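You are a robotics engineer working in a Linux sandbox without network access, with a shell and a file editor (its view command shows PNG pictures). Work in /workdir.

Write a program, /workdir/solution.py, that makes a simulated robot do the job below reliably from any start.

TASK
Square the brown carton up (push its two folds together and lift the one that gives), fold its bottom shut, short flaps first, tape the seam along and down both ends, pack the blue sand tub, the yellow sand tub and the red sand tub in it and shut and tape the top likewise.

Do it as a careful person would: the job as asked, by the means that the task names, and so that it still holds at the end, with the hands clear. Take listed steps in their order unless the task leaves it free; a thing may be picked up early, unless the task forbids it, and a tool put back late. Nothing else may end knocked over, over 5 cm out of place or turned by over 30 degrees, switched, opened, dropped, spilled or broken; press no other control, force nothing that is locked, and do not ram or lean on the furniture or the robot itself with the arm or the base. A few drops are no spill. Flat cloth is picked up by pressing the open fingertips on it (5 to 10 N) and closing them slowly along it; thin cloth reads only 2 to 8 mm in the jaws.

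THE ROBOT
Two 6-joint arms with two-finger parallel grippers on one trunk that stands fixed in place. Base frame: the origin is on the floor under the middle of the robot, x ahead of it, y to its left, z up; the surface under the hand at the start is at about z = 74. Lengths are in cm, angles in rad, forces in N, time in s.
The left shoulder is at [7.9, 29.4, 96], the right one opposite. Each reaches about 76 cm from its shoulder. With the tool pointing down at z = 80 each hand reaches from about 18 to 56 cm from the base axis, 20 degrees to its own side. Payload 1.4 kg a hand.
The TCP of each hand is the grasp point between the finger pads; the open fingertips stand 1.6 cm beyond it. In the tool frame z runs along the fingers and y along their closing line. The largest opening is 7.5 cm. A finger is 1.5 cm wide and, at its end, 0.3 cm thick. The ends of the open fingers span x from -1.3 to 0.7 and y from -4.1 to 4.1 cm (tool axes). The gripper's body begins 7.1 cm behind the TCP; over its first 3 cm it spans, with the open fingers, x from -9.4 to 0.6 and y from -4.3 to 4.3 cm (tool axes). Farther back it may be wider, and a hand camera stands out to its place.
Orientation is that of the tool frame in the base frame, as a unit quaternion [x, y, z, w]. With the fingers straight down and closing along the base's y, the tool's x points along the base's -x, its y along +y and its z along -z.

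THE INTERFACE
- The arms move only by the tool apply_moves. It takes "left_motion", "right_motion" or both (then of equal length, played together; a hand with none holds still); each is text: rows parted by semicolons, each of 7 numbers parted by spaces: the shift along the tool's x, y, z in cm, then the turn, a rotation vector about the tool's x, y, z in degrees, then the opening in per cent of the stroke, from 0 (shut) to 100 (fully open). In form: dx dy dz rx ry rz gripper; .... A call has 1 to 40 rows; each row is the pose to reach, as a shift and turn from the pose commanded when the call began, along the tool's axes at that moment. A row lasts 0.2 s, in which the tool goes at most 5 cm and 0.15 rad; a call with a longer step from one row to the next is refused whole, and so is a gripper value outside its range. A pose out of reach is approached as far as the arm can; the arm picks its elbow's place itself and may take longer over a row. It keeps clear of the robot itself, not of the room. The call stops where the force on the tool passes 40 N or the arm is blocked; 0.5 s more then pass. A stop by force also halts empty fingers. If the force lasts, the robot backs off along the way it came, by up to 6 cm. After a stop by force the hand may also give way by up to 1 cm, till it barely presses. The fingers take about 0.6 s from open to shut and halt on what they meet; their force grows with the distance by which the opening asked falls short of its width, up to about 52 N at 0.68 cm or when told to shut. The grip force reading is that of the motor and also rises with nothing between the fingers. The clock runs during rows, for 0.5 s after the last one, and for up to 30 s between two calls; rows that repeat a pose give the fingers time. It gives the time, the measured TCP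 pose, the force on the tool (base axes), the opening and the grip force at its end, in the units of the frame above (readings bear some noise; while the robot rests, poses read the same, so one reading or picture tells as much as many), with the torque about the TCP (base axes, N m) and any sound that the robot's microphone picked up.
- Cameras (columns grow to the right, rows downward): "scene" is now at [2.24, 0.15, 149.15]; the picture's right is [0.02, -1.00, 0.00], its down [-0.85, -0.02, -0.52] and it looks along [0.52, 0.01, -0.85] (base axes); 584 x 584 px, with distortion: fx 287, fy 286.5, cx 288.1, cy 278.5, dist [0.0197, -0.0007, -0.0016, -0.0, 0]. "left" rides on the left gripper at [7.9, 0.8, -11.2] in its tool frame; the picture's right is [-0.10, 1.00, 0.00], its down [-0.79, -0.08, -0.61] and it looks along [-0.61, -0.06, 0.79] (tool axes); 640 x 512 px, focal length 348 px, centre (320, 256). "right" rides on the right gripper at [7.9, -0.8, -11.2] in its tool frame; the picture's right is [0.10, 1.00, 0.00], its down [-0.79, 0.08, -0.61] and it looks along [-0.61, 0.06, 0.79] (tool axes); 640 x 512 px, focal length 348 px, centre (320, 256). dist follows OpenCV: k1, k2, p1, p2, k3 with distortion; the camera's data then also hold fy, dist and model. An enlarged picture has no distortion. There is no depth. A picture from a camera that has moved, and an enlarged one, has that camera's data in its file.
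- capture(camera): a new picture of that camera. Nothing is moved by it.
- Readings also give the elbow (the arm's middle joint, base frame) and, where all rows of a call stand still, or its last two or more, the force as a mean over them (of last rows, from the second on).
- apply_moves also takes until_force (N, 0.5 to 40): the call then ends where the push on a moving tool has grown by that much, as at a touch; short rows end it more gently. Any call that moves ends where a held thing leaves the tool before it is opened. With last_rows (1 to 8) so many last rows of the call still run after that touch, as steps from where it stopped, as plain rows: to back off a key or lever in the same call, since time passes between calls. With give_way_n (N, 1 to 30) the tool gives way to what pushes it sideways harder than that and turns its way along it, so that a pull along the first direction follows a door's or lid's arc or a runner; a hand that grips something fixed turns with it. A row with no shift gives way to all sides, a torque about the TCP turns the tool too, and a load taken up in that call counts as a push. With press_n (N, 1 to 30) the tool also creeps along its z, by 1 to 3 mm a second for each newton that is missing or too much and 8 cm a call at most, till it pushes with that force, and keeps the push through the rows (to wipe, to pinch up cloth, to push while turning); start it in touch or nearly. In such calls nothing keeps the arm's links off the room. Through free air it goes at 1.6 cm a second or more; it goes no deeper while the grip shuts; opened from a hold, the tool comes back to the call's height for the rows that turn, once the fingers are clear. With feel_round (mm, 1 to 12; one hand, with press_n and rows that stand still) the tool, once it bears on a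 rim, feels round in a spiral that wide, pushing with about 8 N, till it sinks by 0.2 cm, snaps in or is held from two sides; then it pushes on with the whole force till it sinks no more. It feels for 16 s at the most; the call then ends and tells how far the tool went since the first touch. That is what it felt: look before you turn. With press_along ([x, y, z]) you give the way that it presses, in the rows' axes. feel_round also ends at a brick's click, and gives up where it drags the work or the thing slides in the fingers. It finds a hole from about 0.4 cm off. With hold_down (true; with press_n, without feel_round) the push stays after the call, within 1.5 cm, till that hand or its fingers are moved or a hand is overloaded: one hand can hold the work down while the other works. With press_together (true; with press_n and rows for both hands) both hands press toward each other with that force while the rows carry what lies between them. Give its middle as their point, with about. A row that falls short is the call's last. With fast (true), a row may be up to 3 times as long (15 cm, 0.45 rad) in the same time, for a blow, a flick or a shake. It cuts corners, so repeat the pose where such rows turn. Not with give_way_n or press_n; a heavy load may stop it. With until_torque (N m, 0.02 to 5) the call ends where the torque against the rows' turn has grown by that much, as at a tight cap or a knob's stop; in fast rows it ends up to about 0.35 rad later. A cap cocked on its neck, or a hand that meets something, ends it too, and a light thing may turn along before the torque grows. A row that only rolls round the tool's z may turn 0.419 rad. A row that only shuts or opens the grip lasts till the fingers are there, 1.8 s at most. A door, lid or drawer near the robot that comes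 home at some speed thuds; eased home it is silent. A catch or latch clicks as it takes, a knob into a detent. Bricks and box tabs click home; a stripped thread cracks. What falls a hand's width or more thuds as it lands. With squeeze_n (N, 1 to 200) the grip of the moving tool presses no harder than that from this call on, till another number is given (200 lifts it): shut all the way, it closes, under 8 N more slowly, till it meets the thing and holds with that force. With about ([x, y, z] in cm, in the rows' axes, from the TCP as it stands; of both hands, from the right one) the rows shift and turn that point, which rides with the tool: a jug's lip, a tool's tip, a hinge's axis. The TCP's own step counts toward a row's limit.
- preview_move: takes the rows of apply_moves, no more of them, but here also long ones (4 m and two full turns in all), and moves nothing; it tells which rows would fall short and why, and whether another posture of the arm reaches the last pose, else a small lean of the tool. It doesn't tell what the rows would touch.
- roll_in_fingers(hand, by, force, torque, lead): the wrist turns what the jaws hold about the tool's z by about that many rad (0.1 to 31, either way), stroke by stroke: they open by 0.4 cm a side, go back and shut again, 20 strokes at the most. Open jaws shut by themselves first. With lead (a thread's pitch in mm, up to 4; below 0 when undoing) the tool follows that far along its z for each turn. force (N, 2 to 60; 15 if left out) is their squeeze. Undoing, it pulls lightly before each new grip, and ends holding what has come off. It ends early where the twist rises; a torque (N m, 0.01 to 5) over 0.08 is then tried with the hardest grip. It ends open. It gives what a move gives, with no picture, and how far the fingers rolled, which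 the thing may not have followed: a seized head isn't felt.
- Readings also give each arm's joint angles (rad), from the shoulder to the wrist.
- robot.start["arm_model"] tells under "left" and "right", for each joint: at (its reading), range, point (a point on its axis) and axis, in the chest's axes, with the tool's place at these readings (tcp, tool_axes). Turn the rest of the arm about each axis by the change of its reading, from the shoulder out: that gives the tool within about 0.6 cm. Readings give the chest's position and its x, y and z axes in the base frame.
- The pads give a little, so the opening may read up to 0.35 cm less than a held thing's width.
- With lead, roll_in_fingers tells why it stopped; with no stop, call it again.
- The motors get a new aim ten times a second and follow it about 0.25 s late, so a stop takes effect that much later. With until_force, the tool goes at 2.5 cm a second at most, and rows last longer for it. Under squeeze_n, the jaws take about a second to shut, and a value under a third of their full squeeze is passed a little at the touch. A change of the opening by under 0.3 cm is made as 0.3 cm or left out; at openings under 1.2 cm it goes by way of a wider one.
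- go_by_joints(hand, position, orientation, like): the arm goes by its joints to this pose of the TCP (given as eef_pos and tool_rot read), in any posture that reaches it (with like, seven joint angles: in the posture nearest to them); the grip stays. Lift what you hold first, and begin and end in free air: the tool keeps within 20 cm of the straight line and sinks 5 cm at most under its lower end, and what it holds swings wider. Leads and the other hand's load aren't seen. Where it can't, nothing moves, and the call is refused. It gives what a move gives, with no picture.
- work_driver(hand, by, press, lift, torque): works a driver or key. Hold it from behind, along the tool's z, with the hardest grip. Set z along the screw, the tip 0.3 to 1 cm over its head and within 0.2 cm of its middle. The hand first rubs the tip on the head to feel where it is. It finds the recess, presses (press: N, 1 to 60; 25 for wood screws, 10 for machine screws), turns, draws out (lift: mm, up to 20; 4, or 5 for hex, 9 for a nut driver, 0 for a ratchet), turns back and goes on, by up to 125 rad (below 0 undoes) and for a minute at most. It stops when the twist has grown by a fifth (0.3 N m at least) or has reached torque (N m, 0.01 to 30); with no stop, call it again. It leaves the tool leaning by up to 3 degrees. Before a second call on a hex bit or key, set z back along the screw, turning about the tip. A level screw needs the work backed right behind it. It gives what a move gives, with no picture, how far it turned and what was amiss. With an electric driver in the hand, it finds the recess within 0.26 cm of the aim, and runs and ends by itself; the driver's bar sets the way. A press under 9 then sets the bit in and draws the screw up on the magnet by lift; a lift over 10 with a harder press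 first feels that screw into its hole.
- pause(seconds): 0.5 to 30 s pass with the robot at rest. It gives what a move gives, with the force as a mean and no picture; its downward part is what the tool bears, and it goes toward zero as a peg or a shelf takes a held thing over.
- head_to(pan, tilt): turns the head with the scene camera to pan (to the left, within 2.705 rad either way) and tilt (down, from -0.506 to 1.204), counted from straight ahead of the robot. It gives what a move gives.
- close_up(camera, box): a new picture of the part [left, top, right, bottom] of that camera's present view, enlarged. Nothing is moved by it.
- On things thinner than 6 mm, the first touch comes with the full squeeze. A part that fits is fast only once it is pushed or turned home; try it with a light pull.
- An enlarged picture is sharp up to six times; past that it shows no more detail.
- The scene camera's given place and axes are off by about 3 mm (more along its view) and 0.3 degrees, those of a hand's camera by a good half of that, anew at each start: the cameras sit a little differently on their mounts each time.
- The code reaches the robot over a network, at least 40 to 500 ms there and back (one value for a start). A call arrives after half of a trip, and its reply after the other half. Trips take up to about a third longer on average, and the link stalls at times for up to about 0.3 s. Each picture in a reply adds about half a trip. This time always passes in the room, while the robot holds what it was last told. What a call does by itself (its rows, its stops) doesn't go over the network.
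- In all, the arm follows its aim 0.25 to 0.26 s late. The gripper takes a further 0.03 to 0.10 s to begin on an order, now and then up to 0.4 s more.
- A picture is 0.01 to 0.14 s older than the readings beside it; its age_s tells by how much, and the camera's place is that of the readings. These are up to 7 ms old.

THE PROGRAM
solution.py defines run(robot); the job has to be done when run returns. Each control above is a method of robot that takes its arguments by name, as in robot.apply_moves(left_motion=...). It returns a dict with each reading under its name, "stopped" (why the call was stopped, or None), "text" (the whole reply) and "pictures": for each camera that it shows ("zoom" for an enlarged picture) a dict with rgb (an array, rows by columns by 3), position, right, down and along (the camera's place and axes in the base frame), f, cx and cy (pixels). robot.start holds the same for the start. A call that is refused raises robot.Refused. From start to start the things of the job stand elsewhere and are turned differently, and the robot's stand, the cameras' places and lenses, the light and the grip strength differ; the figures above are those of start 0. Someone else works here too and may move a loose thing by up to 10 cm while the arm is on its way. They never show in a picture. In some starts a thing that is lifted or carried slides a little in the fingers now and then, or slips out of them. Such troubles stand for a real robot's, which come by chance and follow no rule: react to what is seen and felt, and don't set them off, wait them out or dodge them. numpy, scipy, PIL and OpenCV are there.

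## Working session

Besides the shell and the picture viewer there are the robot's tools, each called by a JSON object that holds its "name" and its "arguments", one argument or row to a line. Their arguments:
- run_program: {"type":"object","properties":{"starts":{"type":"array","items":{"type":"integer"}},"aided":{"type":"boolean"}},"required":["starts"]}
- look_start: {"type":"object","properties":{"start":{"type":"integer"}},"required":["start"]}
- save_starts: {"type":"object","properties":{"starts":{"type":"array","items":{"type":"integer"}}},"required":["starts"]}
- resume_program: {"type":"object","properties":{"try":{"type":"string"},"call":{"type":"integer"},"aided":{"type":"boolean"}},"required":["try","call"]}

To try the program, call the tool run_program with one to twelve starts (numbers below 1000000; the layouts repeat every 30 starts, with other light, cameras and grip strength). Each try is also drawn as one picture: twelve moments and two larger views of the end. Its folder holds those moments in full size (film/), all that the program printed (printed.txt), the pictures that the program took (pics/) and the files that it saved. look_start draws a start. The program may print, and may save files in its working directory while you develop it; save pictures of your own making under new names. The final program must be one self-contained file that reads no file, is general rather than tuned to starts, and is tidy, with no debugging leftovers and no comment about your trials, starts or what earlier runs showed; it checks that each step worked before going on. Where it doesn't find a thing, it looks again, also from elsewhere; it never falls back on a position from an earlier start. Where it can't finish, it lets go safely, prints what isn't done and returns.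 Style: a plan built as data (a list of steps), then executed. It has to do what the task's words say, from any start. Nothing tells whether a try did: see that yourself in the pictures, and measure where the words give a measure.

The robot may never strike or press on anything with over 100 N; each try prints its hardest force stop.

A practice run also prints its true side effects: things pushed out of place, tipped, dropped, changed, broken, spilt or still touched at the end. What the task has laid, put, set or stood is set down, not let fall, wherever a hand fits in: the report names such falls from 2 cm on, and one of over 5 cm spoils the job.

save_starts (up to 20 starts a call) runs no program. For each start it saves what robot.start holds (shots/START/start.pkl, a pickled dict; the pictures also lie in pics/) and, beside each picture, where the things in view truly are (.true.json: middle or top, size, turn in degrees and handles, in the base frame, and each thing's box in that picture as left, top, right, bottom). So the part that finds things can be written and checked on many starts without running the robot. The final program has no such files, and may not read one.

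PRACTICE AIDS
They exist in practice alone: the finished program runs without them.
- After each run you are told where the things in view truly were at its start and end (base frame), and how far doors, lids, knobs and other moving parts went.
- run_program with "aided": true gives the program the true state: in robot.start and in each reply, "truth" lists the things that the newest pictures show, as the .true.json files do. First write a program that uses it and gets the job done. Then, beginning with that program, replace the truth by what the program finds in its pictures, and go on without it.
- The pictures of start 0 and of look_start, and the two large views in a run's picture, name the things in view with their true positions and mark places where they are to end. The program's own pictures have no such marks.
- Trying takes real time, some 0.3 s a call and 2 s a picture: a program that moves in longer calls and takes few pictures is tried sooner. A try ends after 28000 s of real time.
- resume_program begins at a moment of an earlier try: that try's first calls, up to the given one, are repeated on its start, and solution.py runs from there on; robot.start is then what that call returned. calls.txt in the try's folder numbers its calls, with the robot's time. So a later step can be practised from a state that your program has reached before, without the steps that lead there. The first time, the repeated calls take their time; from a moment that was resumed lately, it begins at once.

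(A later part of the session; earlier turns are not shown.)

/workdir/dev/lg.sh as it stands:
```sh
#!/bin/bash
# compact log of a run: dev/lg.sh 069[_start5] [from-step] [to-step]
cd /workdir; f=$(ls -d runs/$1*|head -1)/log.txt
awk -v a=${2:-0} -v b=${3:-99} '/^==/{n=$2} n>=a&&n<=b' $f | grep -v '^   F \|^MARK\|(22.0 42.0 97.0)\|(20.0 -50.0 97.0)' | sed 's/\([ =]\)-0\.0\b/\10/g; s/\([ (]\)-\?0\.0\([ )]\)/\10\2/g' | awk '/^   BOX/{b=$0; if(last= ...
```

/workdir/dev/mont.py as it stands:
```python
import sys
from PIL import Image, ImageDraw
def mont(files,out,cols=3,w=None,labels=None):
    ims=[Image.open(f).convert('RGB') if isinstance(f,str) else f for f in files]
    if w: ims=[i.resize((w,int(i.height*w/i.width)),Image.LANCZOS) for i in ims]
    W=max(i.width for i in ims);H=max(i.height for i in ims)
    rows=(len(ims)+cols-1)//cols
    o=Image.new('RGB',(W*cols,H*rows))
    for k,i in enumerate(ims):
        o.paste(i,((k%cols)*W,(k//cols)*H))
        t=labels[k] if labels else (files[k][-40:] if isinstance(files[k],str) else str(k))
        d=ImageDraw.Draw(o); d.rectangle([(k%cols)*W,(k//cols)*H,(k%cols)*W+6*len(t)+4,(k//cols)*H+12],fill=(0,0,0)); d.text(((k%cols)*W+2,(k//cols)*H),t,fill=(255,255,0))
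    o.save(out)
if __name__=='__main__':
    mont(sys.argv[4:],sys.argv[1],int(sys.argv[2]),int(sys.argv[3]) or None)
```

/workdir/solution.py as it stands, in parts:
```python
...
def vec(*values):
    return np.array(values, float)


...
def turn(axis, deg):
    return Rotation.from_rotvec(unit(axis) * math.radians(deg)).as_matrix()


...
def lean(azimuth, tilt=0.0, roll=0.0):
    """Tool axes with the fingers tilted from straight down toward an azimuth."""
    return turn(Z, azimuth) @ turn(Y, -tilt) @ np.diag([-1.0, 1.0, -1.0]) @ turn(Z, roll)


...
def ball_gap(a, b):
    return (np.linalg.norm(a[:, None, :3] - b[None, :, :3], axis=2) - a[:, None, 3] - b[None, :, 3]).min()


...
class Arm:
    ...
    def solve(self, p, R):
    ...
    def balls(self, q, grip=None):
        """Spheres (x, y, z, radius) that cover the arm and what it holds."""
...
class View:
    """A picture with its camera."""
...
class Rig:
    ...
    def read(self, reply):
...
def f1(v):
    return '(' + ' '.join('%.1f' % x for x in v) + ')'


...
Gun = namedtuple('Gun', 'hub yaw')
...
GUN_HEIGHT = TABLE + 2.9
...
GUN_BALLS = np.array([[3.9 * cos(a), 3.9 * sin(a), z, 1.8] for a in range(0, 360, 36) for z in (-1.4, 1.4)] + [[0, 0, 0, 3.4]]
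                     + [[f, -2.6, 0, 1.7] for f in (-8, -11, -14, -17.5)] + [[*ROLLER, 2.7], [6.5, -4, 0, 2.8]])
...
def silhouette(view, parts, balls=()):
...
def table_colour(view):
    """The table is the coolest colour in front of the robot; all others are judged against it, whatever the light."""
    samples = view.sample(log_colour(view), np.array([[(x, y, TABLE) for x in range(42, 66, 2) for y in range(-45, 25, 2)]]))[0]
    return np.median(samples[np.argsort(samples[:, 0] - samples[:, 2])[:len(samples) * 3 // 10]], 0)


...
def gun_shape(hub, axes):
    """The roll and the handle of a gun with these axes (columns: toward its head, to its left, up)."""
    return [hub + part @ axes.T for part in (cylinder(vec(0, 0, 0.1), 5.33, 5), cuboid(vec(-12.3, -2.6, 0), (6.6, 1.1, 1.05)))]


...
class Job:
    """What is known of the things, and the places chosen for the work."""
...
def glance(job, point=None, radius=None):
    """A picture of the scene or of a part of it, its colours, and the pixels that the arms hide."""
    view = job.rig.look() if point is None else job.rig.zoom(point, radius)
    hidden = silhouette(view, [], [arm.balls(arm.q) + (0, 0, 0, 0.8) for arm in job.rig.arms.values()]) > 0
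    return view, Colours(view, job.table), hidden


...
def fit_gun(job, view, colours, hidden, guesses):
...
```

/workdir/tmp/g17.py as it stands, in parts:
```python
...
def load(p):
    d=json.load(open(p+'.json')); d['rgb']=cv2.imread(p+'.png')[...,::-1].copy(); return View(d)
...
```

```bash
cd /workdir; W=230 dev/lg.sh 080_start25 3 4 | head -75; echo; W=230 dev/lg.sh 080_start17 4 4 | head -32
```

```text
== 3 slide the flat carton into reach
   lean left (25, 0) 0.2
t200 l (45.6 1.3 78.9) e(-0.1 0.1 0.2) w0.0 
   lean right (25, 0) 0.2
t206 r (45.1 -19.7 79.2) e(0 -0.1 0.1) w0.0 
   CONFIRM (-0.1 0 0 0.8) misfit 0.02 gain 0.01
t210 l (45.6 1.3 74.9) e(0 0.0 0.3) F(0 0.0 -7.0)lag(-2.4 1.8 -2.9) w0.0 r (45.1 -19.7 75.2) e(0 -0.1 0.4) F(0 0.0 -7.0)lag(-2.7 -0.6 -2.2) w0.0 
t218 l (48.0 -0.5 79.0) e(0.1 0.1 -0.5) w0.0 r (47.9 -21.6 79.5) e(-0.2 0 -0.2) w0.0 
   BOX flat (52.0 -7.2 89.3 2.0 0 0.0 0 0.0) misfit 0.01 
   ANG Bbf=0 Btf=0 Bw=178 fbf=0 ftf=0 lbf=0 ltf=0 lw=2 [50.6, -7.3, 74.2] -91.0 0
== 4 square the carton
t238 l (37.4 -8.5 80.0) e(-0.2 0 0) w0.0 
t243 r (50.1 -34.4 80.0) e(-0.2 -0.2 0.1) w7.5 
   CONFIRM (0 0 0 -0.1) misfit 0.01 gain -0.00
t245 l (37.4 -8.5 75.0) e(-0.2 -0.2 0.3) w0.0 r (50.1 -34.4 75.0) e(0.3 -0.1 1.1) w7.5 
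t248 r (50.1 -34.4 74.7) e(0.3 0.1 0.9) F(0 0.0 -7.0)lag(-2.1 -0.3 -3.4) w7.4 
t249 r (50.1 -34.4 75.4) e(0.4 0.3 0.4) w7.5 
t252 l (37.4 -8.5 74.7) e(-0.4 0.2 -0.3) F(0 0.0 -7.0)lag(-2.1 2.8 -3.5) w0.0 
t259 l (40.6 -8.6 73.6) e(0.2 -0.7 1.1) w0.0 
t261 l (40.8 -9.3 74.8) e(-0.2 0.1 -0.2) F(1.0 0 -10.0)lag(-3.3 4.2 -5.3) w0.0 
   PIN (3.4 -0.7 -0.1) (-0.2 0.1 -0.2)
t262 r (50.1 -32.7 75.9) e(-0.8 2.2 0) F(0.1 4.0 0)lag(0 0.1 0.3) w7.5 
   ANG Bbf=0 Btf=0 Bw=178 fbf=-0 ftf=0 lbf=0 ltf=0 lw=2 [52.6, -8.1, 74.2] -91.0 0
TROUBLE the flat carton slid from under the left finger [('square', 1337)]
   BENT 0
   ANG Bbf=0 Btf=0 Bw=178 fbf=-0 ftf=0 lbf=0 ltf=0 lw=2 [52.6, -8.1, 74.2] -91.0 0
t265 l (40.3 -9.2 78.1) e(0.1 0.1 0) w0.0 
t267 r (49.2 -31.9 76.0) e(-0.1 0 0) w7.5 
t268 r (48.5 -32.7 78.3) e(-0.1 0.1 -0.3) w7.5 
t269 r (47.8 -33.6 80.5) e(-0.1 0.1 -0.3) w7.5 
   BOX flat (54.0 -8.0 88.5 2.2 0 0.0 0 0.0) misfit 0.01 0.24 
   ANG Bbf=0 Btf=0 Bw=178 fbf=-0 ftf=0 lbf=0 ltf=0 lw=2 [52.6, -8.1, 74.2] -91.0 0
FAILED 4 square the carton
== 3 slide the flat carton into reach
== 4 square the carton
t292 l (39.3 -9.1 80.0) e(-0.1 0.3 0) w0.0 
t296 r (51.6 -35.2 80.0) e(-0.1 -0.2 0.1) w7.5 
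   CONFIRM (0 0 0 -0.2) misfit 0.01 gain -0.00
t298 l (39.3 -9.1 75.0) e(-0.1 0.1 0.1) w0.0 r (51.6 -35.2 75.0) e(0.6 0.2 1.4) w7.5 
t301 r (51.6 -35.2 74.7) e(0.5 0.1 1.5) F(0 0.0 -7.0)lag(-2.4 -0.2 -4.2) w7.4 
t302 r (51.6 -35.2 76.1) e(0.5 0.3 0.5) w7.5 
t305 l (39.3 -9.1 74.7) e(-0.4 0.3 -0.3) F(0 0.0 -7.0)lag(-2.3 2.7 -3.8) w0.0 
t312 l (42.5 -9.2 73.6) e(0.2 -0.6 1.1) w0.0 
t314 l (42.7 -9.9 74.7) e(-0.1 0.1 -0.2) F(1.0 0 -10.0)lag(-3.5 4.3 -5.6) w0.0 
   PIN (3.4 -0.7 -0.1) (-0.1 0.1 -0.2)
t316 r (51.7 -33.5 76.6) e(-0.9 2.3 -0.1) F(0.1 4.0 0)lag(0.1 0.1 0.4) w7.5 
   ANG Bbf=0 Btf=0 Bw=178 fbf=-0 ftf=0 lbf=0 ltf=0 lw=2 [54.5, -8.9, 74.2] -92.0 0
TROUBLE the flat carton slid from under the left finger [('square', 1337)]
   BENT 0
   ANG Bbf=0 Btf=0 Bw=178 fbf=-0 ftf=0 lbf=0 ltf=0 lw=2 [54.5, -8.9, 74.2] -92.0 0
t318 l (42.2 -9.8 78.0) e(0.2 0.1 -0.2) w0.0 
t320 r (50.8 -32.6 76.6) e(0 0.2 0) w7.5 
t321 r (50.1 -33.5 78.8) e(-0.1 0.1 -0.3) w7.5 
t322 r (49.3 -34.3 81.1) e(-0.1 0 -0.4) w7.5 
   BOX flat (55.8 -8.8 87.8 2.4 0 0.0 0 0.0) misfit 0.01 0.23 
   ANG Bbf=0 Btf=0 Bw=178 fbf=-0 ftf=0 lbf=0 ltf=0 lw=2 [54.5, -8.9, 74.2] -92.0 0
FAILED 4 square the carton
== 3 slide the flat carton into reach
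   lean left (25, 0) 0.2
t342 l (52.1 -1.7 78.9) e(-0.2 0 0.1) w0.0 
   lean right (25, 0) 0.2
t348 r (51.3 -22.7 79.2) e(0 0 0.2) w0.0 
   CONFIRM (-0.2 0 0.0 0.7) misfit 0.01 gain 0.01
t352 l (52.1 -1.7 74.9) e(-0.2 0 0.2) F(0 0.0 -7.0)lag(-2.4 1.8 -3.6) w0.0 r (51.3 -22.7 75.2) e(0 -0.1 0.4) F(0 0.0 -7.0)lag(-2.9 -0.3 -2.7) w0.0 
t359 l (48.0 -0.6 79.1) e(-0.1 0.1 -0.3) w0.0 r (48.0 -21.6 79.6) e(-0.1 0 -0.3) w0.0 
   BOX flat (52.3 -7.6 89.9 2.7 0 0.0 0 0.0) misfit 0.01 
   ANG Bbf=0 Btf=0 Bw=178 fbf=0 ftf=0 lbf=0 ltf=0 lw=2 [51.0, -7.7, 74.2] -90.0 0
== 4 square the carton
t380 l (37.8 -9.1 80.0) e(0.1 0 0.1) w0.0 
t384 r (50.7 -34.8 80.0) e(-0.2 -0.2 0) w7.5 
   CONFIRM (0.1 0 -0.1 -0.1) misfit 0.01 gain 0.00
t386 l (37.8 -9.1 75.0) e(0 -0.1 0.2) w0.0 r (50.7 -34.8 75.0) e(0.4 -0.2 1.1) w7.5 
t389 r (50.7 -34.8 74.7) e(0.3 0.2 0.8) F(0 0.0 -7.0)lag(-2.1 -0.3 -3.3) w7.4 
t390 r (50.7 -34.8 75.3) e(0.4 0.3 0.4) w7.5 
t393 l (37.8 -9.1 74.7) e(-0.2 0.2 -0.3) F(0 0.0 -7.0)lag(-2.3 2.7 -3.6) w0.0 

== 4 square the carton
t289 l (41.7 -22.5 80.0) e(-0.3 0.1 0.2) w0.0 
t295 r (54.5 -48.3 80.0) e(-0.2 0 0.2) w7.5 
   CONFIRM (0.1 0 -0.2 -0.2) misfit 0.03 gain 0.00
t298 l (41.7 -22.5 75.0) e(-0.3 0 0.2) w0.0 r (54.5 -48.3 75.0) e(0.2 -0.2 0.2) w7.5 
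t301 r (54.5 -48.3 74.7) e(-0.1 -0.4 -0.3) F(0 0.0 -7.0)lag(-1.6 0.2 -2.8) w7.5 
t303 r (54.5 -48.3 74.2) e(0.1 -0.1 0.4) w7.5 
t306 l (41.7 -22.5 74.7) e(-0.5 0.3 -0.4) F(0 0.0 -7.0)lag(-2.0 2.8 -4.8) w0.0 
t315 l (44.9 -22.5 73.6) e(-0.1 -0.6 1.2) w0.0 
t318 l (44.8 -23.1 74.8) e(0.4 -0.3 -0.1) F(1.0 0 -10.0)lag(-3.9 5.2 -7.7) w0.0 stopped in row 6 (left hand): the arm was blocked; the commanded pose is now the measured one
t320 l (44.8 -23.1 74.8) e(0.3 0 0.6) F(1.0 0 -10.0)lag(-3.8 4.9 -8.4) w0.0 stopped in row 3 (left hand): the arm was blocked (hand on something outside); the commanded pose is now the measured one
t321 l (44.8 -23.1 74.8) e(-0.4 0.8 -0.5) F(1.0 0 -10.0)lag(-3.1 4.1 -7.5) w0.0 
   PIN (3.1 -0.7 0) (-0.4 0.8 -0.5)
t323 r (54.5 -46.6 74.7) e(-0.6 1.5 0.2) F(0 4.0 0)lag(0 1.2 0.1) w7.5 
   ANG Bbf=0 Btf=0 Bw=178 fbf=0 ftf=0 lbf=-1 ltf=0 lw=2 rbf=0 [58.6, -19.3, 74.3] -94.0 1
TROUBLE the flat carton slid from under the left finger [('square', 1337)]
   BENT 0.4 l (43.7 -23.1 76.2) [1.02, 1.5, 0.42, 0.57, 1.78, -0.83]
   ANG Bbf=0 Btf=0 Bw=178 fbf=0 ftf=0 lbf=-1 ltf=0 lw=2 rbf=0 [58.6, -19.2, 74.3] -94.0 1
t327 l (44.0 -22.3 77.7) e(0 0.4 -0.5) w0.0 
t328 l (43.2 -21.6 80.0) e(-0.1 0.2 -0.3) w0.0 
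t330 r (53.9 -46.4 74.9) e(0.3 -0.2 0.8) w7.5 
t332 r (53.2 -47.3 77.2) e(-0.1 0 0) w7.5 
t333 r (52.5 -48.2 79.4) e(-0.2 0 0) w7.5 
t334 r (51.8 -49.0 81.6) e(-0.1 -0.1 0) w7.5 
   RENEW left (0.1 0 0.0) 
   BOX flat (58.7 -19.2 86.5 2.8 0 0.0 0 0.0) misfit 0.03 0.23 err (0.2 0.1 0.1) yaw 0 skew 2
   ANG Bbf=0 Btf=0 Bw=178 fbf=0 ftf=0 lbf=-1 ltf=0 lw=2 rbf=0 [58.6, -19.2, 74.2] -93.0 0
FAILED 4 square the carton
== 4 square the carton
t366 l (44.2 -19.8 80.0) e(0.1 0.1 0.2) w0.0 
t371 r (55.6 -46.2 80.0) e(0 -0.3 0.6) w7.5 
   CONFIRM (0.1 0 -0.1 -0.1) misfit 0.03 gain -0.00
```

```bash
cd /workdir && grep -h "SPOTS\|   GUN \|SEEN order" runs/080_start25/log.txt | head -4; for r in 080_start5 080_start27 080_start8 080_start14 078_start2 078_start23 077_start6; do grep -h "SPOTS\|   GUN " runs/$r/log.txt | head -2 | tr '\n' ' '; echo; W=200 dev/lg.sh $r 4 4 | grep -A1 "CONFIRM\|PIN" | grep -v "^--\|CONF" | head -3; done; awk '$2>262 && $2<268' runs/080_start25/calls.txt
```

```text
   SEEN order tray (49.8 19.1) err (1.3 0.1)
   GUN 55.6 -42.6 yaw 5.1 misfit 0.10
SPOTS 31.2 -76.0 (52.0 -7.6 74.0) (47.3 -15.1 74.0) (48.0 -15.1 74.0)
   GUN 65.2 -38.8 yaw 3.3 misfit 0.03 SPOTS 30.2 -75.5 (52.0 -5.1 74.0) (48.3 -11.3 74.0) (48.0 -11.3 74.0) 
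t246 l (37.1 -6.7 75.0) e(-0.2 0.1 -0.1) w0.0 r (50.2 -32.3 75.0) e(0.1 -0.2 0.2) w7.5 
   PIN (3.4 -0.7 0) (-0.3 -0.1 -0.3)
t263 r (50.2 -30.6 74.8) e(0.4 -0.4 0) F(0 4.0 0)lag(-1.2 2.4 0.4) w7.5 
   GUN 68.1 -42.4 yaw 13.9 misfit 0.05 SPOTS 35.2 -76.0 (52.2 -7.4 74.0) (47.4 -14.9 74.0) (48.0 -14.9 74.0) 
t204 l (38.6 -9.8 75.0) e(0 0 0.2) w0.0 r (52.8 -34.8 75.0) e(0 -0.2 0.2) w7.5 
   PIN (3.3 -0.5 0) (-0.2 0 -0.3)
t221 r (52.7 -33.1 74.6) e(0.4 -0.4 0) F(-0.2 4.0 0)lag(-1.2 2.5 0.5) w7.5 
   GUN 69.6 -49.8 yaw 2.2 misfit 0.09 SPOTS 40.2 -81.5 (57.2 -14.0 74.0) (50.7 -20.5 74.0) (51.2 -20.5 74.0) 
t262 l (42.5 -15.6 75.0) e(-0.1 -0.1 0.4) w0.0 r (55.7 -41.2 75.0) e(0.1 -0.2 0.2) w7.5 
   PIN (3.4 -0.7 0) (-0.3 -0.1 -0.3)
t281 r (55.7 -39.5 74.9) e(0.3 -0.1 -0.1) F(0 4.0 0)lag(-1.0 2.5 0.4) w7.5 
   GUN 59.9 -63.0 yaw 5.5 misfit 0.11 SPOTS 35.2 -96.5 (52.2 -23.2 74.0) (46.0 -24.2 74.0) (48.0 -25.5 74.0) 
t235 l (37.6 -25.6 75.0) e(-0.1 -0.2 0.4) w0.0 r (51.0 -51.2 75.0) e(0.1 -0.2 0.2) w7.5 
   PIN (3.1 -0.6 0.1) (-0.2 -0.1 -0.3)
t252 r (50.9 -49.5 74.7) e(0.1 0.2 -0.2) F(-0.1 4.0 0)lag(-0.6 2.3 0.6) w7.5 
   GUN 69.9 -51.9 yaw -1.8 misfit 0.08 SPOTS 39.7 -85.5 (56.7 -16.9 74.0) (50.2 -20.5 74.0) (50.7 -20.5 74.0) 
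t233 l (42.1 -18.9 75.0) e(-0.1 -0.1 0.1) w0.0 r (54.9 -44.7 75.0) e(0 -0.3 0.5) w7.5 
   PIN (3.2 -0.6 0.1) (-0.2 0 -0.3)
t250 r (54.9 -43.0 74.8) e(0.3 -0.2 0) F(0 4.0 0)lag(-0.8 2.6 0.4) w7.5 
   GUN 53.1 -66.3 yaw -6.8 misfit 0.12 SPOTS 29.2 -96.0 (52.0 -22.5 74.0) (46.0 -23.2 74.0) (48.0 -24.0 74.0) 
t237 l (37.3 -24.5 75.0) e(-0.1 0 0.2) w0.0 r (50.0 -50.4 75.0) e(-0.1 -0.2 0.3) w7.5 
   PIN (3.1 -0.7 0) (-0.2 0 -0.3)
t254 r (50.0 -48.7 74.7) e(0.1 0.1 0) F(0.1 4.0 0)lag(-0.6 2.4 0.4) w7.5 
   GUN 71.0 -56.2 yaw 4.2 misfit 0.07 SPOTS 36.2 -74.0 (53.2 -19.0 74.0) (46.7 -20.5 74.0) (48.0 -20.5 74.0) 
t230 l (37.9 -21.9 75.0) e(-0.1 0 0.2) w0.0 r (52.2 -46.9 75.0) e(0 -0.2 0.2) w7.5 
   PIN (3.1 -0.4 0.1) (-0.3 -0.1 -0.4)
t248 r (52.1 -45.2 74.8) e(0.3 -0.3 -0.1) F(-0.2 4.0 0)lag(-0.9 2.6 0.5) w7.5 
127 262.4 s apply_moves
128 262.5 s close_up
129 265.1 s apply_moves
130 266.9 s apply_moves
```

```bash
cd /workdir && ls runs/080_start25/pics | sed -n 1,200p | grep png | tr '\n' ' ' | cut -c1-1500; cat > tmp/h.py <<'E'
import sys,json,numpy as np,cv2,glob,pickle
g={'__name__':'lib'}; exec(open('/workdir/solution.py').read(),g); globals().update({k:v for k,v in g.items() if k!='__name__'})
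class R:
    start=pickle.load(open('/workdir/shots/28/start.pkl','rb'))
job=Job(R); rig=job.rig; arm=rig.right
s,n=Y,X
for a,b in ((40,-27),(33,-27),(28,-27)):
  Rr=turn(n,a)@turn(s,b)@lean(0); pt=vec(0,-3.75,1.6); fold=vec(50.5,-35,74)
  q=arm.solve(fold-Rr@pt,Rr)[0]; B=arm.balls(q,100)
  print(a,b); print('     ',np.arange(-6,20,2))
  for dy in range(33,44,2):
    row=[]
    for dx in range(-6,20,2):
        hub=vec(52+dx,-35+27.2-dy,GUN_HEIGHT)
        gb=np.c_[hub+GUN_BALLS[:,:3],GUN_BALLS[:,3]]
        row.append(ball_gap(B,gb))
    print(dy,np.round(row,1))
L=pickle.load(open('/workdir/dev/layouts.pkl','rb')); print(L[25].keys())
E
./py tmp/h.py
```

```text
000_left.png 000_right.png 000_scene.png 008_scene.png 009_scene.png 010_scene.png 011_scene.png 012_scene.png 013_zoom.png 014_scene.png 015_scene.png 016_scene.png 017_scene.png 018_zoom.png 022_zoom.png 026_zoom.png 030_zoom.png 033_zoom.png 037_zoom.png 040_zoom.png 044_zoom.png 048_zoom.png 051_scene.png 052_zoom.png 055_zoom.png 062_zoom.png 072_zoom.png 075_zoom.png 079_zoom.png 083_zoom.png 087_zoom.png 090_zoom.png 094_zoom.png 097_zoom.png 100_scene.png 101_zoom.png 103_zoom.png 109_zoom.png 116_scene.png 117_zoom.png 121_zoom.png 133_scene.png 134_zoom.png 135_scene.png 136_zoom.png 140_zoom.png 155_zoom.png 163_scene.png 164_zoom.png 165_scene.png 166_zoom.png 167_scene.png 168_zoom.png 169_scene.png 170_zoom.png 173_zoom.png 188_zoom.png 196_scene.png 197_zoom.png 198_scene.png 199_zoom.png 202_zoom.png 214_scene.png 215_zoom.png 216_scene.png 217_zoom.png 220_zoom.png 235_zoom.png 244_scene.png 245_zoom.png 
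40 -27
      [-6 -4 -2  0  2  4  6  8 10 12 14 16 18]
33 [-2.5 -2.3 -3.  -2.3 -2.5 -1.5  0.2  0.6  0.6  0.5  0.7  0.5  1.1]
35 [-2.5 -2.7 -2.4 -2.7 -2.5 -1.   0.9  2.3  2.3  2.2  2.4  2.3  2.7]
37 [-0.9 -2.1 -1.9 -2.1 -0.9  0.   1.6  3.2  4.2  4.1  4.3  4.1  4.5]
39 [ 0.4 -0.4 -0.3 -0.4  0.4  1.6  2.6  3.6  4.9  6.   6.1  6.   6.1]
41 [1.7 1.5 1.5 1.5 2.1 2.8 3.5 4.4 5.6 7.  7.6 7.7 7.6]
43 [3.3 3.3 3.3 3.3 3.4 3.8 4.6 5.5 6.6 7.9 9.2 9.3 9.2]
33 -27
      [-6 -4 -2  0  2  4  6  8 10 12 14 16 18]
33 [-2.3 -2.1 -2.2 -2.1 -2.3 -0.9  0.6  1.5  1.5  1.4  1.6  1.4  1.9]
35 [-1.7 -2.3 -2.1 -2.3 -1.7 -0.5  1.2  3.   3.2  3.1  3.3  3.1  3.5]
37 [-0.3 -1.3 -1.2 -1.3 -0.3  0.7  2.1  3.7  5.   5.   5.1  5.   5.3]
39 [1.1 0.4 0.5 0.4 1.1 2.3 3.4 4.6 5.8 6.9 7.  6.9 7.1]
41 [2.8 2.3 2.3 2.3 2.8 3.8 4.9 5.6 6.7 8.  8.9 8.8 9. ]
43 [ 4.6  4.2  4.3  4.2  4.6  5.2  5.9  6.9  7.8  9.  10.4 10.7 10.7]
28 -27
      [-6 -4 -2  0  2  4  6  8 10 12 14 16 18]
33 [-2.  -2.1 -1.9 -2.1 -2.  -0.7  1.   2.1  2.1  2.   2.2  2.   2.5]
35 [-1.1 -1.9 -1.7 -1.9 -1.1 -0.1  1.5  3.3  3.8  3.7  3.9  3.7  4.1]
37 [ 0.2 -0.7 -0.6 -0.7  0.2  1.2  2.5  4.1  5.6  5.6  5.7  5.6  5.9]
39 [1.7 1.  1.1 1.  1.7 2.8 3.9 5.2 6.5 7.5 7.6 7.5 7.7]
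41 [3.4 2.9 2.9 2.9 3.4 4.3 5.5 6.5 7.5 8.7 9.5 9.4 9.6]
43 [ 5.2  4.8  4.8  4.8  5.2  6.   6.9  7.8  8.7  9.8 11.1 11.3 11.5]
dict_keys(['d', 'tray', 'tubs', 'flat'])
```

```bash
cd /workdir && cat > tmp/h.py <<'E'
import sys,json,numpy as np,cv2,glob,pickle
g={'__name__':'lib'}; exec(open('/workdir/solution.py').read(),g); globals().update({k:v for k,v in g.items() if k!='__name__'})
g['log']=lambda *a:0; g['dev_overlay']=lambda *a:0
LAY=pickle.load(open('/workdir/dev/layouts.pkl','rb'))
for k in range(30):
    class R:
        start=pickle.load(open('/workdir/shots/%d/start.pkl'%k,'rb'))
    tr=[t for f in glob.glob('/workdir/shots/%d/pics/*.true.json'%k)+glob.glob('/workdir/shots/%d/*.true.json'%k) for t in (lambda j:j if isinstance(j,list) else j.get('things',[]))(json.load(open(f))) if t['name']=='red tape gun']
    job=Job(R); rig=job.rig; v=View(R.start['pictures']['scene']); rig.look=lambda:v; rig.zoom=lambda *a:v; rig.face=lambda *a:0
    L=LAY[k]; job.table=table_colour(v); job.edge=35+L['d'][0]; job.right_end=-86.5+L['d'][1]
    s=''
    view,colours,hidden=glance(job)
    guesses=[Gun(vec(x+L['d'][0],y+L['d'][1],GUN_HEIGHT),0) for x in (64,58,61,67,70) for y in (-53,-49,-57)]
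    try:
        gun=fit_gun(job,view,colours,hidden,guesses); s='fit %s %.0f  rel %s'%(f1(gun.hub[:2]),gun.yaw,f1(gun.hub[:2]-L['d']))
        vis=(silhouette(view,gun_shape(gun.hub,turn(Z,gun.yaw)))>0); s+=' seen %.2f'%(1-hidden[vis].mean())
    except Trouble as e: s='-'
    t=''
    if tr: c=np.array(tr[0]['centre'][:2]); y=tr[0]['yaw']; hub=c+(turn(Z,y)@vec(3.8,.95,0))[:2]; t='TRUE %s %d rel %s'%(f1(hub),y,f1(hub-L['d']))
    print(k,L['d'],s,t,'tray',f1(np.array(L['tray'][:2])-L['d']),L['tray'][2])
E
./py tmp/h.py
```

```text
0 [-5, 5] -  tray (55.7 11.4) -88.0
1 [0, 0] fit (63.5 -57.0) -6  rel (63.5 -57.0) seen 0.14  tray (52.7 9.3) -89.0
2 [5, 0] fit (70.3 -51.7) -1  rel (65.3 -51.7) seen 0.64  tray (47.2 10.2) -107.0
3 [0, 0] -  tray (52.3 10.4) -77.0
4 [0, 0] -  tray (55.6 9.1) -93.0
5 [-5, 10] -  tray (55.6 8.4) -104.0
6 [0, 0] fit (71.5 -57.2) 0  rel (71.5 -57.2) seen 0.05  tray (52.5 10.4) -95.0
7 [-5, 0] fit (62.0 -51.3) 27  rel (67.0 -51.3) seen 0.31  tray (58.5 10.3) -80.0
8 [5, 5] -  tray (53.5 9.0) -90
9 [0, -5] fit (65.3 -53.0) 2  rel (65.3 -48.0) seen 0.53  tray (53.5 8.7) -89.0
10 [-5, 5] -  tray (52.9 11.3) -81.0
11 [0, -5] fit (67.0 -55.0) 4  rel (67.0 -50.0) seen 0.44  tray (52.7 9.6) -77.0
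12 [-5, 5] fit (61.9 -43.5) 1  rel (66.9 -48.5) seen 0.69  tray (52.7 10.7) -85.0
13 [0, 0] -  tray (53.0 10.0) -76.0
14 [0, -10] fit (59.8 -62.5) 7  rel (59.8 -52.5) seen 0.68 TRUE (59.7 -62.7) 5 rel (59.7 -52.7) tray (53.5 9.0) -90.0
15 [0, -5] -  tray (52.8 9.6) -92.0
16 [0, 0] -  tray (52.9 8.6) -107.0
17 [5, -5] fit (75.0 -54.0) 0  rel (70.0 -49.0) seen 0.01  tray (50.2 9.0) -69.0
18 [0, 0] -  tray (51.7 10.6) -80.0
19 [5, 5] fit (72.1 -45.5) 16  rel (67.1 -50.5) seen 0.08  tray (52.3 8.2) -101.0
20 [5, 0] fit (73.6 -49.3) 14  rel (68.6 -49.3) seen 0.33  tray (48.8 8.7) -91.0
21 [0, 0] fit (59.4 -53.2) 0  rel (59.4 -53.2) seen 0.47  tray (50.5 10.2) -97.0
22 [0, 5] fit (60.3 -47.9) -1  rel (60.3 -52.9) seen 0.08  tray (50.7 8.3) -92.0
23 [-5, -10] fit (53.4 -66.8) 6  rel (58.4 -56.8) seen 0.40  tray (57.8 9.8) -94.0
24 [0, 0] -  tray (53.6 8.7) -84.0
25 [-5, 10] fit (55.2 -42.3) 3  rel (60.2 -52.3) seen 0.30  tray (53.5 9.0) -90.0
26 [0, 0] fit (63.8 -49.6) 7  rel (63.8 -49.6) seen 0.61  tray (53.6 8.7) -103.0
27 [0, 10] -  tray (52.8 9.9) -111.0
28 [0, 0] fit (59.9 -53.6) -4  rel (59.9 -53.6) seen 0.41  tray (53.5 9.0) -90.0
29 [0, 0] -  tray (53.5 9.0) -90.0
```

```bash
cd /workdir && W=230 dev/lg.sh 080_start5 5 6 | head -50;  W=230 dev/lg.sh 080_start17 10 10 | head -30; W=250 dev/lg.sh 080_start14 12 12 | head -24
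```

```text
== 5 stand the carton bottom up
t304 r (36.4 -11.3 91.3) e(-10.4 -10.1 -11.9) w7.5  right hand out of reach, approached as far as the arm can: row 30 (row 30: the arm would meet the robot's body; short by 1.0 cm and 0.035 rad)
TROUBLE a move was stopped: out of reach [('stand', 1385), ('travel', 479), ('move', 347), ('play', 424)]
   BENT 0
   ANG Bbf=0 Btf=0 Bw=90 fbf=-0 ftf=0 lbf=0 ltf=0 lw=90 rbf=0 rtf=0 rw=90 [53.0, -5.8, 74.2] -89.0 0
   RENEW right (0 0.0 0) 
   BOX lying (53.0 -5.1 91.3 89.6 0 0.0 0 0.0) misfit 0.08 0.04 err (0.1 0.6 0) yaw -0.1 skew 90
   ANG Bbf=0 Btf=0 Bw=90 fbf=-0 ftf=0 lbf=0 ltf=0 lw=90 rbf=0 rtf=0 rw=90 [53.0, -5.8, 74.2] -89.0 0
FAILED 5 stand the carton bottom up
== 5 stand the carton bottom up
t323 r (37.5 -10.9 92.5) e(-0.1 0.1 -0.2) w7.5 
t324 r (38.6 -10.4 93.5) e(0.1 -0.1 0.1) w7.5 
   CONFIRM (-0.1 0 -0.2 0) misfit 0.05 gain 0.00
t326 r (43.4 -10.3 92.3) e(0 0.1 -0.2) w7.5 
t328 r (43.4 -10.3 92.3) e(0.9 0.4 1.7) w0.3 
t331 r (39.8 -17.4 105.6) e(-0.3 -0.1 -0.6) w0.3 
t335 r (54.2 -15.6 96.7) e(-0.6 0.2 1.2) w0.3 
t336 r (54.2 -15.6 96.7) e(-0.1 0.1 0.4) w4.5 
t337 r (51.7 -16.0 102.2) e(0.2 0 -0.4) w4.5 
   BOX bottom up (47.0 -11.2 96.6 90.0 0 0.0 0 0.0) misfit 0.03 0.06 err (0.2 0.6 0) yaw -0.4 skew 90
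   ANG Bbf=8 Btf=0 Bw=90 fbf=-0 ftf=1 lbf=0 ltf=0 lw=90 rbf=-0 rtf=0 rw=90 [39.1, -12.7, 86.6] -83.0 90
== 6 spread the long bottom flaps
t352 l (36.5 -5.8 103.5) e(-0.1 0.2 0.1) w3.8 
   CONFIRM (0 0.1 0 0.5) misfit 0.05 gain 0.00
t354 l (38.6 -5.6 97.7) e(0.2 -0.1 0.4) w3.8 
t356 l (38.6 -5.6 97.7) e(0.1 -0.1 0.3) w0.3 
t363 r (50.0 -6.3 101.4) e(0 0.1 0) w0.0 
t364 r (51.1 -6.2 97.5) e(0 0.2 0.3) w0.0 
t368 l (35.2 -6.0 96.6) e(0.2 0.1 0.4) F(-3.7 -0.4 -2.6)lag(-2.7 0.2 -3.5) w0.3 r (57.0 -5.5 97.0) e(-0.3 0 0.5) F(4.1 0.5 -2.9)lag(2.1 -0.6 -1.1) w0.0 
   ANG Bbf=-20 Btf=4 Bw=91 fbf=-35 ftf=-1 lbf=0 ltf=0 lw=89 rbf=-0 rtf=0 rw=89 [39.9, -12.3, 86.7] -84.0 90
t370 l (37.8 -5.7 97.6) e(0.2 0 0.3) w0.3 r (50.0 -6.3 101.4) e(0.1 -0.1 -0.2) w0.0 
t372 l (36.7 -5.8 102.5) e(-0.1 0 -0.2) w3.8 
   BOX bottom up (47.1 -11.4 95.6 88.3 -12.0 -8.0 0 0.0) misfit 0.03 err (0.1 0.6 0) yaw -0.2 skew 89
   ANG Bbf=-5 Btf=1 Bw=91 fbf=-11 ftf=-0 lbf=0 ltf=0 lw=89 rbf=-0 rtf=0 rw=89 [39.4, -12.6, 86.6] -84.0 90
== 10 lay the gun ready for the bottom
   GUN 74.4 -51.9 yaw 6.2 misfit 0.04
   SEEN red tape gun (70.7 -53.3) 
   share 1 tilt 43 0.2
t663 r (59.5 -56.2 81.7) e(0 -0.2 0.8) w6.0 
   HAND gun 1.6 -0.2999999999999998
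TROUBLE the tape gun has been moved [('move_gun', 1903), ('take_gun', 1857)]
   BENT 0
   ANG Bbf=46 Btf=1 Bw=92 fbf=45 ftf=0 lbf=88 ltf=0 lw=88 rbf=91 rtf=0 rw=88 [42.7, -22.1, 86.6] -81.0 90
t666 r (58.5 -56.3 84.0) e(0.2 0.1 0.1) w6.0 
   GUN 74.4 -51.9 yaw 6.2 misfit 0.04
   SEEN red tape gun (70.7 -53.3) 
FAILED 10 lay the gun ready for the bottom
== 10 lay the gun ready for the bottom
   GUN 74.4 -51.9 yaw 6.2 misfit 0.04
   SEEN red tape gun (70.7 -53.3) 
   share 1 tilt 43 0.2
t680 r (59.5 -56.2 81.7) e(-0.2 -0.2 0.6) w6.0 
   HAND gun 1.4000000000000001 -0.5999999999999999
TROUBLE the tape gun has been moved [('move_gun', 1903), ('take_gun', 1857)]
   BENT
   ANG Bbf=46 Btf=1 Bw=92 fbf=45 ftf=0 lbf=88 ltf=0 lw=88 rbf=91 rtf=0 rw=88 [42.7, -22.1, 86.6] -81.0 90
t683 r (58.5 -56.3 84.0) e(0.1 0 0) w6.0 
   GUN 74.4 -51.9 yaw 6.2 misfit 0.04
   SEEN red tape gun (70.7 -53.3) 
FAILED 10 lay the gun ready for the bottom
== 12 tape the bottom
   GUN 53.6 -49.5 yaw 48.0 misfit 0.06
   SEEN red tape gun (51.8 -53.0) err (0.3 -0.3) 1.0
t551 r (47.3 -60.4 83.4) e(-0.2 -0.2 0) w6.0 
   HAND gun 2.0 0.1400000000000002
t552 r (48.4 -59.0 76.6) e(-0.1 -0.1 0.3) w6.0 
t554 r (48.4 -59.0 76.6) e(-0.1 -0.1 0) w2.2 
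t556 r (48.4 -59.0 80.6) e(0.1 0.2 0) w2.2 
t563 l (44.8 -22.1 99.7) e(-0.1 0 0) w7.5 
   CONFIRM (0 0 -0.1 -0.1) misfit 0.07 gain 0.00
t565 l (44.8 -22.1 95.9) e(0.2 -0.2 0.7) w7.5 
t568 l (44.8 -22.1 92.1) e(1.0 -1.6 3.4) F(0 0.0 -12.0)lag(-4.1 5.7 -11.9) w3.0 stopped in row 11 (left hand): the arm was blocked (hand on something outside); the commanded pose is now the measured one
TROUBLE a move was stopped: stopped in row 11 (left hand): the arm was blocked (hand on something outside); the commanded pose is now the measured one [('tape', 2046), ('hold_flaps', 1949), ('move', 347), ('play', 424)]
   BENT 0
   ANG Bbf=70 Btf=2 Bw=92 fbf=64 ftf=0 lbf=89 ltf=0 lw=88 rbf=90 rtf=-0 rw=88 [42.2, -30.1, 86.6] -46.0 90
t570 l (45.8 -23.6 99.7) e(-0.7 0.9 -2.8) w3.0 
t571 l (44.8 -22.6 101.8) e(-0.4 0.8 -3.4) w3.0 
t572 l (43.9 -21.6 103.9) e(-0.3 0.5 -3.3) w3.0 
   RENEW left (0.1 0 0.1) 
t581 r (48.5 -59.1 81.6) e(-0.8 -0.5 -1.9) w2.2 
t582 r (48.5 -59.1 77.1) e(-0.1 -0.5 -0.3) w2.2 
t585 r (48.3 -59.6 76.2) e(-1.0 0.1 -0.3) w6.0 
t586 r (47.3 -60.4 83.4) e(-0.9 -0.3 -2.3) w6.0 
   BOX bottom up (48.0 -24.9 133.4 87.3 44.0 48.0 88.0 88.0) misfit 0.05 err (0.1 -0.2 0) yaw 0.3 skew 87
```

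```bash
cd /workdir && ls runs/080_start17/pics/*right.png runs/080_start14/pics/*right.png | tr '\n' ' '; grep -n "close_up" runs/080_start14/calls.txt | awk '$2>560 && $2<570'; ls runs/080_start14/pics | grep png | tail -42 | tr '\n' ' '; grep -h -A3 "F(0.0 0.0 -12.0)" runs/080_start*/log.txt runs/07[78]_start*/log.txt | grep -v "^--" | grep "w3.0\|ANG" | cut -c1-130 | head -50
```

```text
runs/080_start14/pics/000_right.png runs/080_start14/pics/255_right.png runs/080_start14/pics/291_right.png runs/080_start14/pics/331_right.png runs/080_start14/pics/372_right.png runs/080_start17/pics/000_right.png runs/080_start17/pics/302_right.png runs/080_start17/pics/311_right.png 261:261 563.4 s close_up
264:264 568.4 s close_up
316_scene.png 317_zoom.png 318_scene.png 319_zoom.png 320_scene.png 321_zoom.png 322_scene.png 323_zoom.png 324_scene.png 325_zoom.png 326_scene.png 327_zoom.png 328_scene.png 329_zoom.png 331_right.png 336_zoom.png 339_zoom.png 354_scene.png 355_zoom.png 356_zoom.png 357_scene.png 358_zoom.png 359_scene.png 360_zoom.png 361_scene.png 362_zoom.png 363_scene.png 364_zoom.png 365_scene.png 366_zoom.png 367_scene.png 368_zoom.png 369_scene.png 370_zoom.png 372_right.png 377_zoom.png 380_zoom.png 397_scene.png 398_zoom.png 399_zoom.png 400_scene.png 401_zoom.png t568 l (44.8 -22.1 92.1) e(1.0 -1.6 3.4) F(0.0 0.0 -12.0)lag(-4.1 5.7 -11.9) w3.0 stopped in row 11 (left hand): the arm was block
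   ANG Bbf=70 Btf=2 Bw=92 fbf=64 ftf=0 lbf=89 ltf=0 lw=88 rbf=90 rtf=-0 rw=88 [42.2, -30.1, 86.6] -46.0 90
t623 l (44.9 -21.6 92.1) e(0.9 -1.5 3.3) F(0.0 0.0 -12.0)lag(-4.0 5.6 -11.8) w3.0 stopped in row 11 (left hand): the arm was block
   ANG Bbf=70 Btf=1 Bw=93 fbf=66 ftf=1 lbf=89 ltf=0 lw=87 rbf=90 rtf=-0 rw=87 [41.9, -29.7, 86.6] -47.0 90
t678 l (44.8 -21.5 92.1) e(0.9 -1.6 3.2) F(0.0 0.0 -12.0)lag(-4.0 5.7 -11.7) w3.0 stopped in row 11 (left hand): the arm was block
   ANG Bbf=71 Btf=1 Bw=93 fbf=66 ftf=1 lbf=89 ltf=0 lw=87 rbf=90 rtf=-0 rw=87 [41.9, -29.5, 86.6] -48.0 90
t529 l (44.9 -11.4 92.1) e(-0.6 0.9 0.0) F(0.0 0.0 -12.0)lag(-3.6 3.5 -8.1) w3.0 
   ANG Bbf=90 Btf=-0 Bw=93 fbf=90 ftf=2 lbf=90 ltf=0 lw=87 rbf=91 rtf=0 rw=87 [42.1, -19.9, 86.6] -46.0 90
   ANG Bbf=90 Btf=-0 Bw=93 fbf=90 ftf=2 lbf=90 ltf=0 lw=87 rbf=91 rtf=0 rw=87 [42.1, -19.9, 86.6] -46.0 90
   ANG Bbf=90 Btf=0 Bw=93 fbf=90 ftf=2 lbf=90 ltf=0 lw=87 rbf=91 rtf=0 rw=87 [42.1, -19.8, 86.6] -46.0 90
   ANG Bbf=90 Btf=90 Bw=91 fbf=90 ftf=90 lbf=90 ltf=90 lw=89 rbf=90 rtf=90 rw=89 [53.3, -11.4, 79.2] -50.0 90
   ANG Bbf=90 Btf=90 Bw=91 fbf=90 ftf=90 lbf=90 ltf=90 lw=89 rbf=90 rtf=90 rw=89 [53.3, -11.4, 79.2] -50.0 90
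   ANG Bbf=90 Btf=90 Bw=91 fbf=90 ftf=90 lbf=90 ltf=90 lw=89 rbf=90 rtf=90 rw=89 [53.3, -11.4, 79.2] -50.0 90
t596 l (45.3 -8.0 92.1) e(-0.3 0.4 -0.1) F(0.0 0.0 -12.0)lag(-3.9 3.8 -8.0) w3.0 
   ANG Bbf=90 Btf=1 Bw=92 fbf=90 ftf=1 lbf=90 ltf=0 lw=88 rbf=91 rtf=0 rw=88 [42.2, -17.0, 86.6] -49.0 90
   ANG Bbf=90 Btf=1 Bw=92 fbf=90 ftf=1 lbf=90 ltf=0 lw=88 rbf=91 rtf=0 rw=88 [42.2, -17.0, 86.6] -49.0 90
   ANG Bbf=90 Btf=1 Bw=92 fbf=90 ftf=1 lbf=90 ltf=0 lw=88 rbf=91 rtf=0 rw=88 [35.6, -9.7, 86.6] -56.0 90
t752 l (44.9 -7.7 92.1) e(-1.1 1.4 -0.1) F(0.0 0.0 -12.0)lag(-3.2 2.9 -8.0) w3.0 
   ANG Bbf=90 Btf=-0 Bw=92 fbf=90 ftf=2 lbf=90 ltf=1 lw=88 rbf=91 rtf=0 rw=87 [41.6, -16.7, 86.6] -48.0 90
   ANG Bbf=90 Btf=-0 Bw=92 fbf=90 ftf=2 lbf=90 ltf=1 lw=88 rbf=91 rtf=0 rw=87 [41.6, -16.7, 86.6] -48.0 90
   ANG Bbf=90 Btf=-0 Bw=92 fbf=90 ftf=2 lbf=90 ltf=1 lw=88 rbf=91 rtf=0 rw=88 [41.7, -16.8, 86.6] -48.0 90
t1362 l (45.0 -9.4 84.8) e(-0.6 0.6 -0.2) F(0.0 0.0 -12.0)lag(-3.9 4.0 -7.5) w3.0 
   ANG Bbf=90 Btf=90 Bw=91 fbf=90 ftf=90 lbf=90 ltf=90 lw=89 rbf=90 rtf=90 rw=89 [53.6, -8.4, 79.2] -51.0 90
   ANG Bbf=90 Btf=90 Bw=91 fbf=90 ftf=90 lbf=90 ltf=90 lw=89 rbf=90 rtf=90 rw=89 [53.6, -8.4, 79.2] -51.0 90
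   ANG Bbf=90 Btf=90 Bw=91 fbf=90 ftf=90 lbf=90 ltf=90 lw=89 rbf=90 rtf=90 rw=89 [53.6, -8.4, 79.2] -51.0 90
t623 l (48.1 -17.4 92.1) e(-0.0 0.0 0.3) F(0.0 0.0 -12.0)lag(-3.4 3.9 -9.0) w3.0 
   ANG Bbf=90 Btf=1 Bw=92 fbf=90 ftf=1 lbf=90 ltf=0 lw=88 rbf=90 rtf=-0 rw=88 [45.5, -26.0, 86.6] -47.0 90
   ANG Bbf=90 Btf=1 Bw=92 fbf=90 ftf=1 lbf=90 ltf=0 lw=88 rbf=90 rtf=-0 rw=88 [45.5, -26.0, 86.6] -47.0 90
   ANG Bbf=90 Btf=1 Bw=92 fbf=90 ftf=1 lbf=90 ltf=0 lw=88 rbf=90 rtf=-0 rw=88 [45.1, -25.4, 86.6] -46.0 90
t1267 l (47.8 -18.4 84.8) e(-0.7 0.5 0.2) F(0.0 0.0 -12.0)lag(-3.1 4.0 -8.5) w3.0 
   ANG Bbf=90 Btf=90 Bw=91 fbf=90 ftf=90 lbf=90 ltf=90 lw=89 rbf=90 rtf=90 rw=89 [56.5, -16.8, 79.2] -50.0 90
   ANG Bbf=90 Btf=90 Bw=91 fbf=90 ftf=90 lbf=90 ltf=90 lw=89 rbf=90 rtf=90 rw=89 [56.5, -16.8, 79.2] -50.0 90
   ANG Bbf=90 Btf=90 Bw=91 fbf=90 ftf=90 lbf=90 ltf=90 lw=89 rbf=90 rtf=90 rw=89 [56.5, -16.8, 79.2] -50.0 90
t566 l (44.6 -20.3 92.1) e(-0.1 -0.1 0.1) F(0.0 0.0 -12.0)lag(-3.1 4.2 -8.8) w3.0 
   ANG Bbf=90 Btf=1 Bw=92 fbf=90 ftf=0 lbf=90 ltf=0 lw=88 rbf=90 rtf=0 rw=88 [43.2, -28.8, 86.6] -46.0 90
   ANG Bbf=90 Btf=1 Bw=92 fbf=90 ftf=0 lbf=90 ltf=0 lw=88 rbf=90 rtf=0 rw=88 [43.2, -28.8, 86.6] -46.0 90
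   ANG Bbf=90 Btf=1 Bw=92 fbf=90 ftf=0 lbf=90 ltf=0 lw=88 rbf=90 rtf=0 rw=88 [43.2, -28.6, 86.6] -45.0 90
t577 l (45.3 -8.2 92.1) e(-0.3 0.2 -0.0) F(0.0 0.0 -12.0)lag(-3.8 4.0 -8.1) w3.0 
   ANG Bbf=90 Btf=2 Bw=92 fbf=90 ftf=0 lbf=90 ltf=0 lw=88 rbf=91 rtf=0 rw=88 [42.4, -17.0, 86.6] -49.0 90
   ANG Bbf=90 Btf=2 Bw=92 fbf=90 ftf=0 lbf=90 ltf=0 lw=88 rbf=91 rtf=0 rw=88 [42.4, -17.0, 86.6] -49.0 90
   ANG Bbf=90 Btf=2 Bw=92 fbf=90 ftf=0 lbf=90 ltf=0 lw=88 rbf=91 rtf=0 rw=88 [42.3, -16.9, 86.6] -49.0 90
   ANG Bbf=90 Btf=0 Bw=93 fbf=90 ftf=2 lbf=90 ltf=0 lw=87 rbf=91 rtf=-0 rw=87 [41.2, -25.2, 86.6] -46.0 90
   ANG Bbf=90 Btf=0 Bw=93 fbf=90 ftf=2 lbf=90 ltf=0 lw=87 rbf=91 rtf=-0 rw=87 [41.2, -25.2, 86.6] -46.0 90
   ANG Bbf=90 Btf=0 Bw=93 fbf=90 ftf=2 lbf=90 ltf=0 lw=87 rbf=91 rtf=-0 rw=87 [41.2, -25.2, 86.6] -46.0 90
t1171 l (44.9 -18.5 84.8) e(-0.4 0.7 0.1) F(0.0 0.0 -12.0)lag(-3.4 4.2 -8.1) w3.0 
   ANG Bbf=90 Btf=90 Bw=91 fbf=90 ftf=90 lbf=90 ltf=90 lw=89 rbf=90 rtf=90 rw=89 [52.4, -17.0, 79.2] -51.0 90
   ANG Bbf=90 Btf=90 Bw=91 fbf=90 ftf=90 lbf=90 ltf=90 lw=89 rbf=90 rtf=90 rw=89 [52.4, -17.0, 79.2] -51.0 90
   ANG Bbf=90 Btf=90 Bw=91 fbf=90 ftf=90 lbf=90 ltf=90 lw=89 rbf=90 rtf=90 rw=89 [52.4, -17.0, 79.2] -51.0 90
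t560 l (47.6 -17.5 92.1) e(0.0 -0.3 0.3) F(0.0 0.0 -12.0)lag(-3.5 4.3 -8.8) w3.0 
   ANG Bbf=90 Btf=1 Bw=92 fbf=90 ftf=0 lbf=90 ltf=0 lw=88 rbf=91 rtf=0 rw=88 [45.0, -26.2, 86.6] -48.0 90
```

```bash
cd /workdir && ./py dev/mont.py tmp/m.png 2 640 runs/080_start17/pics/302_right.png runs/080_start14/pics/255_right.png runs/080_start14/pics/336_zoom.png runs/080_start14/pics/339_zoom.png
```

```text
(no output)
```

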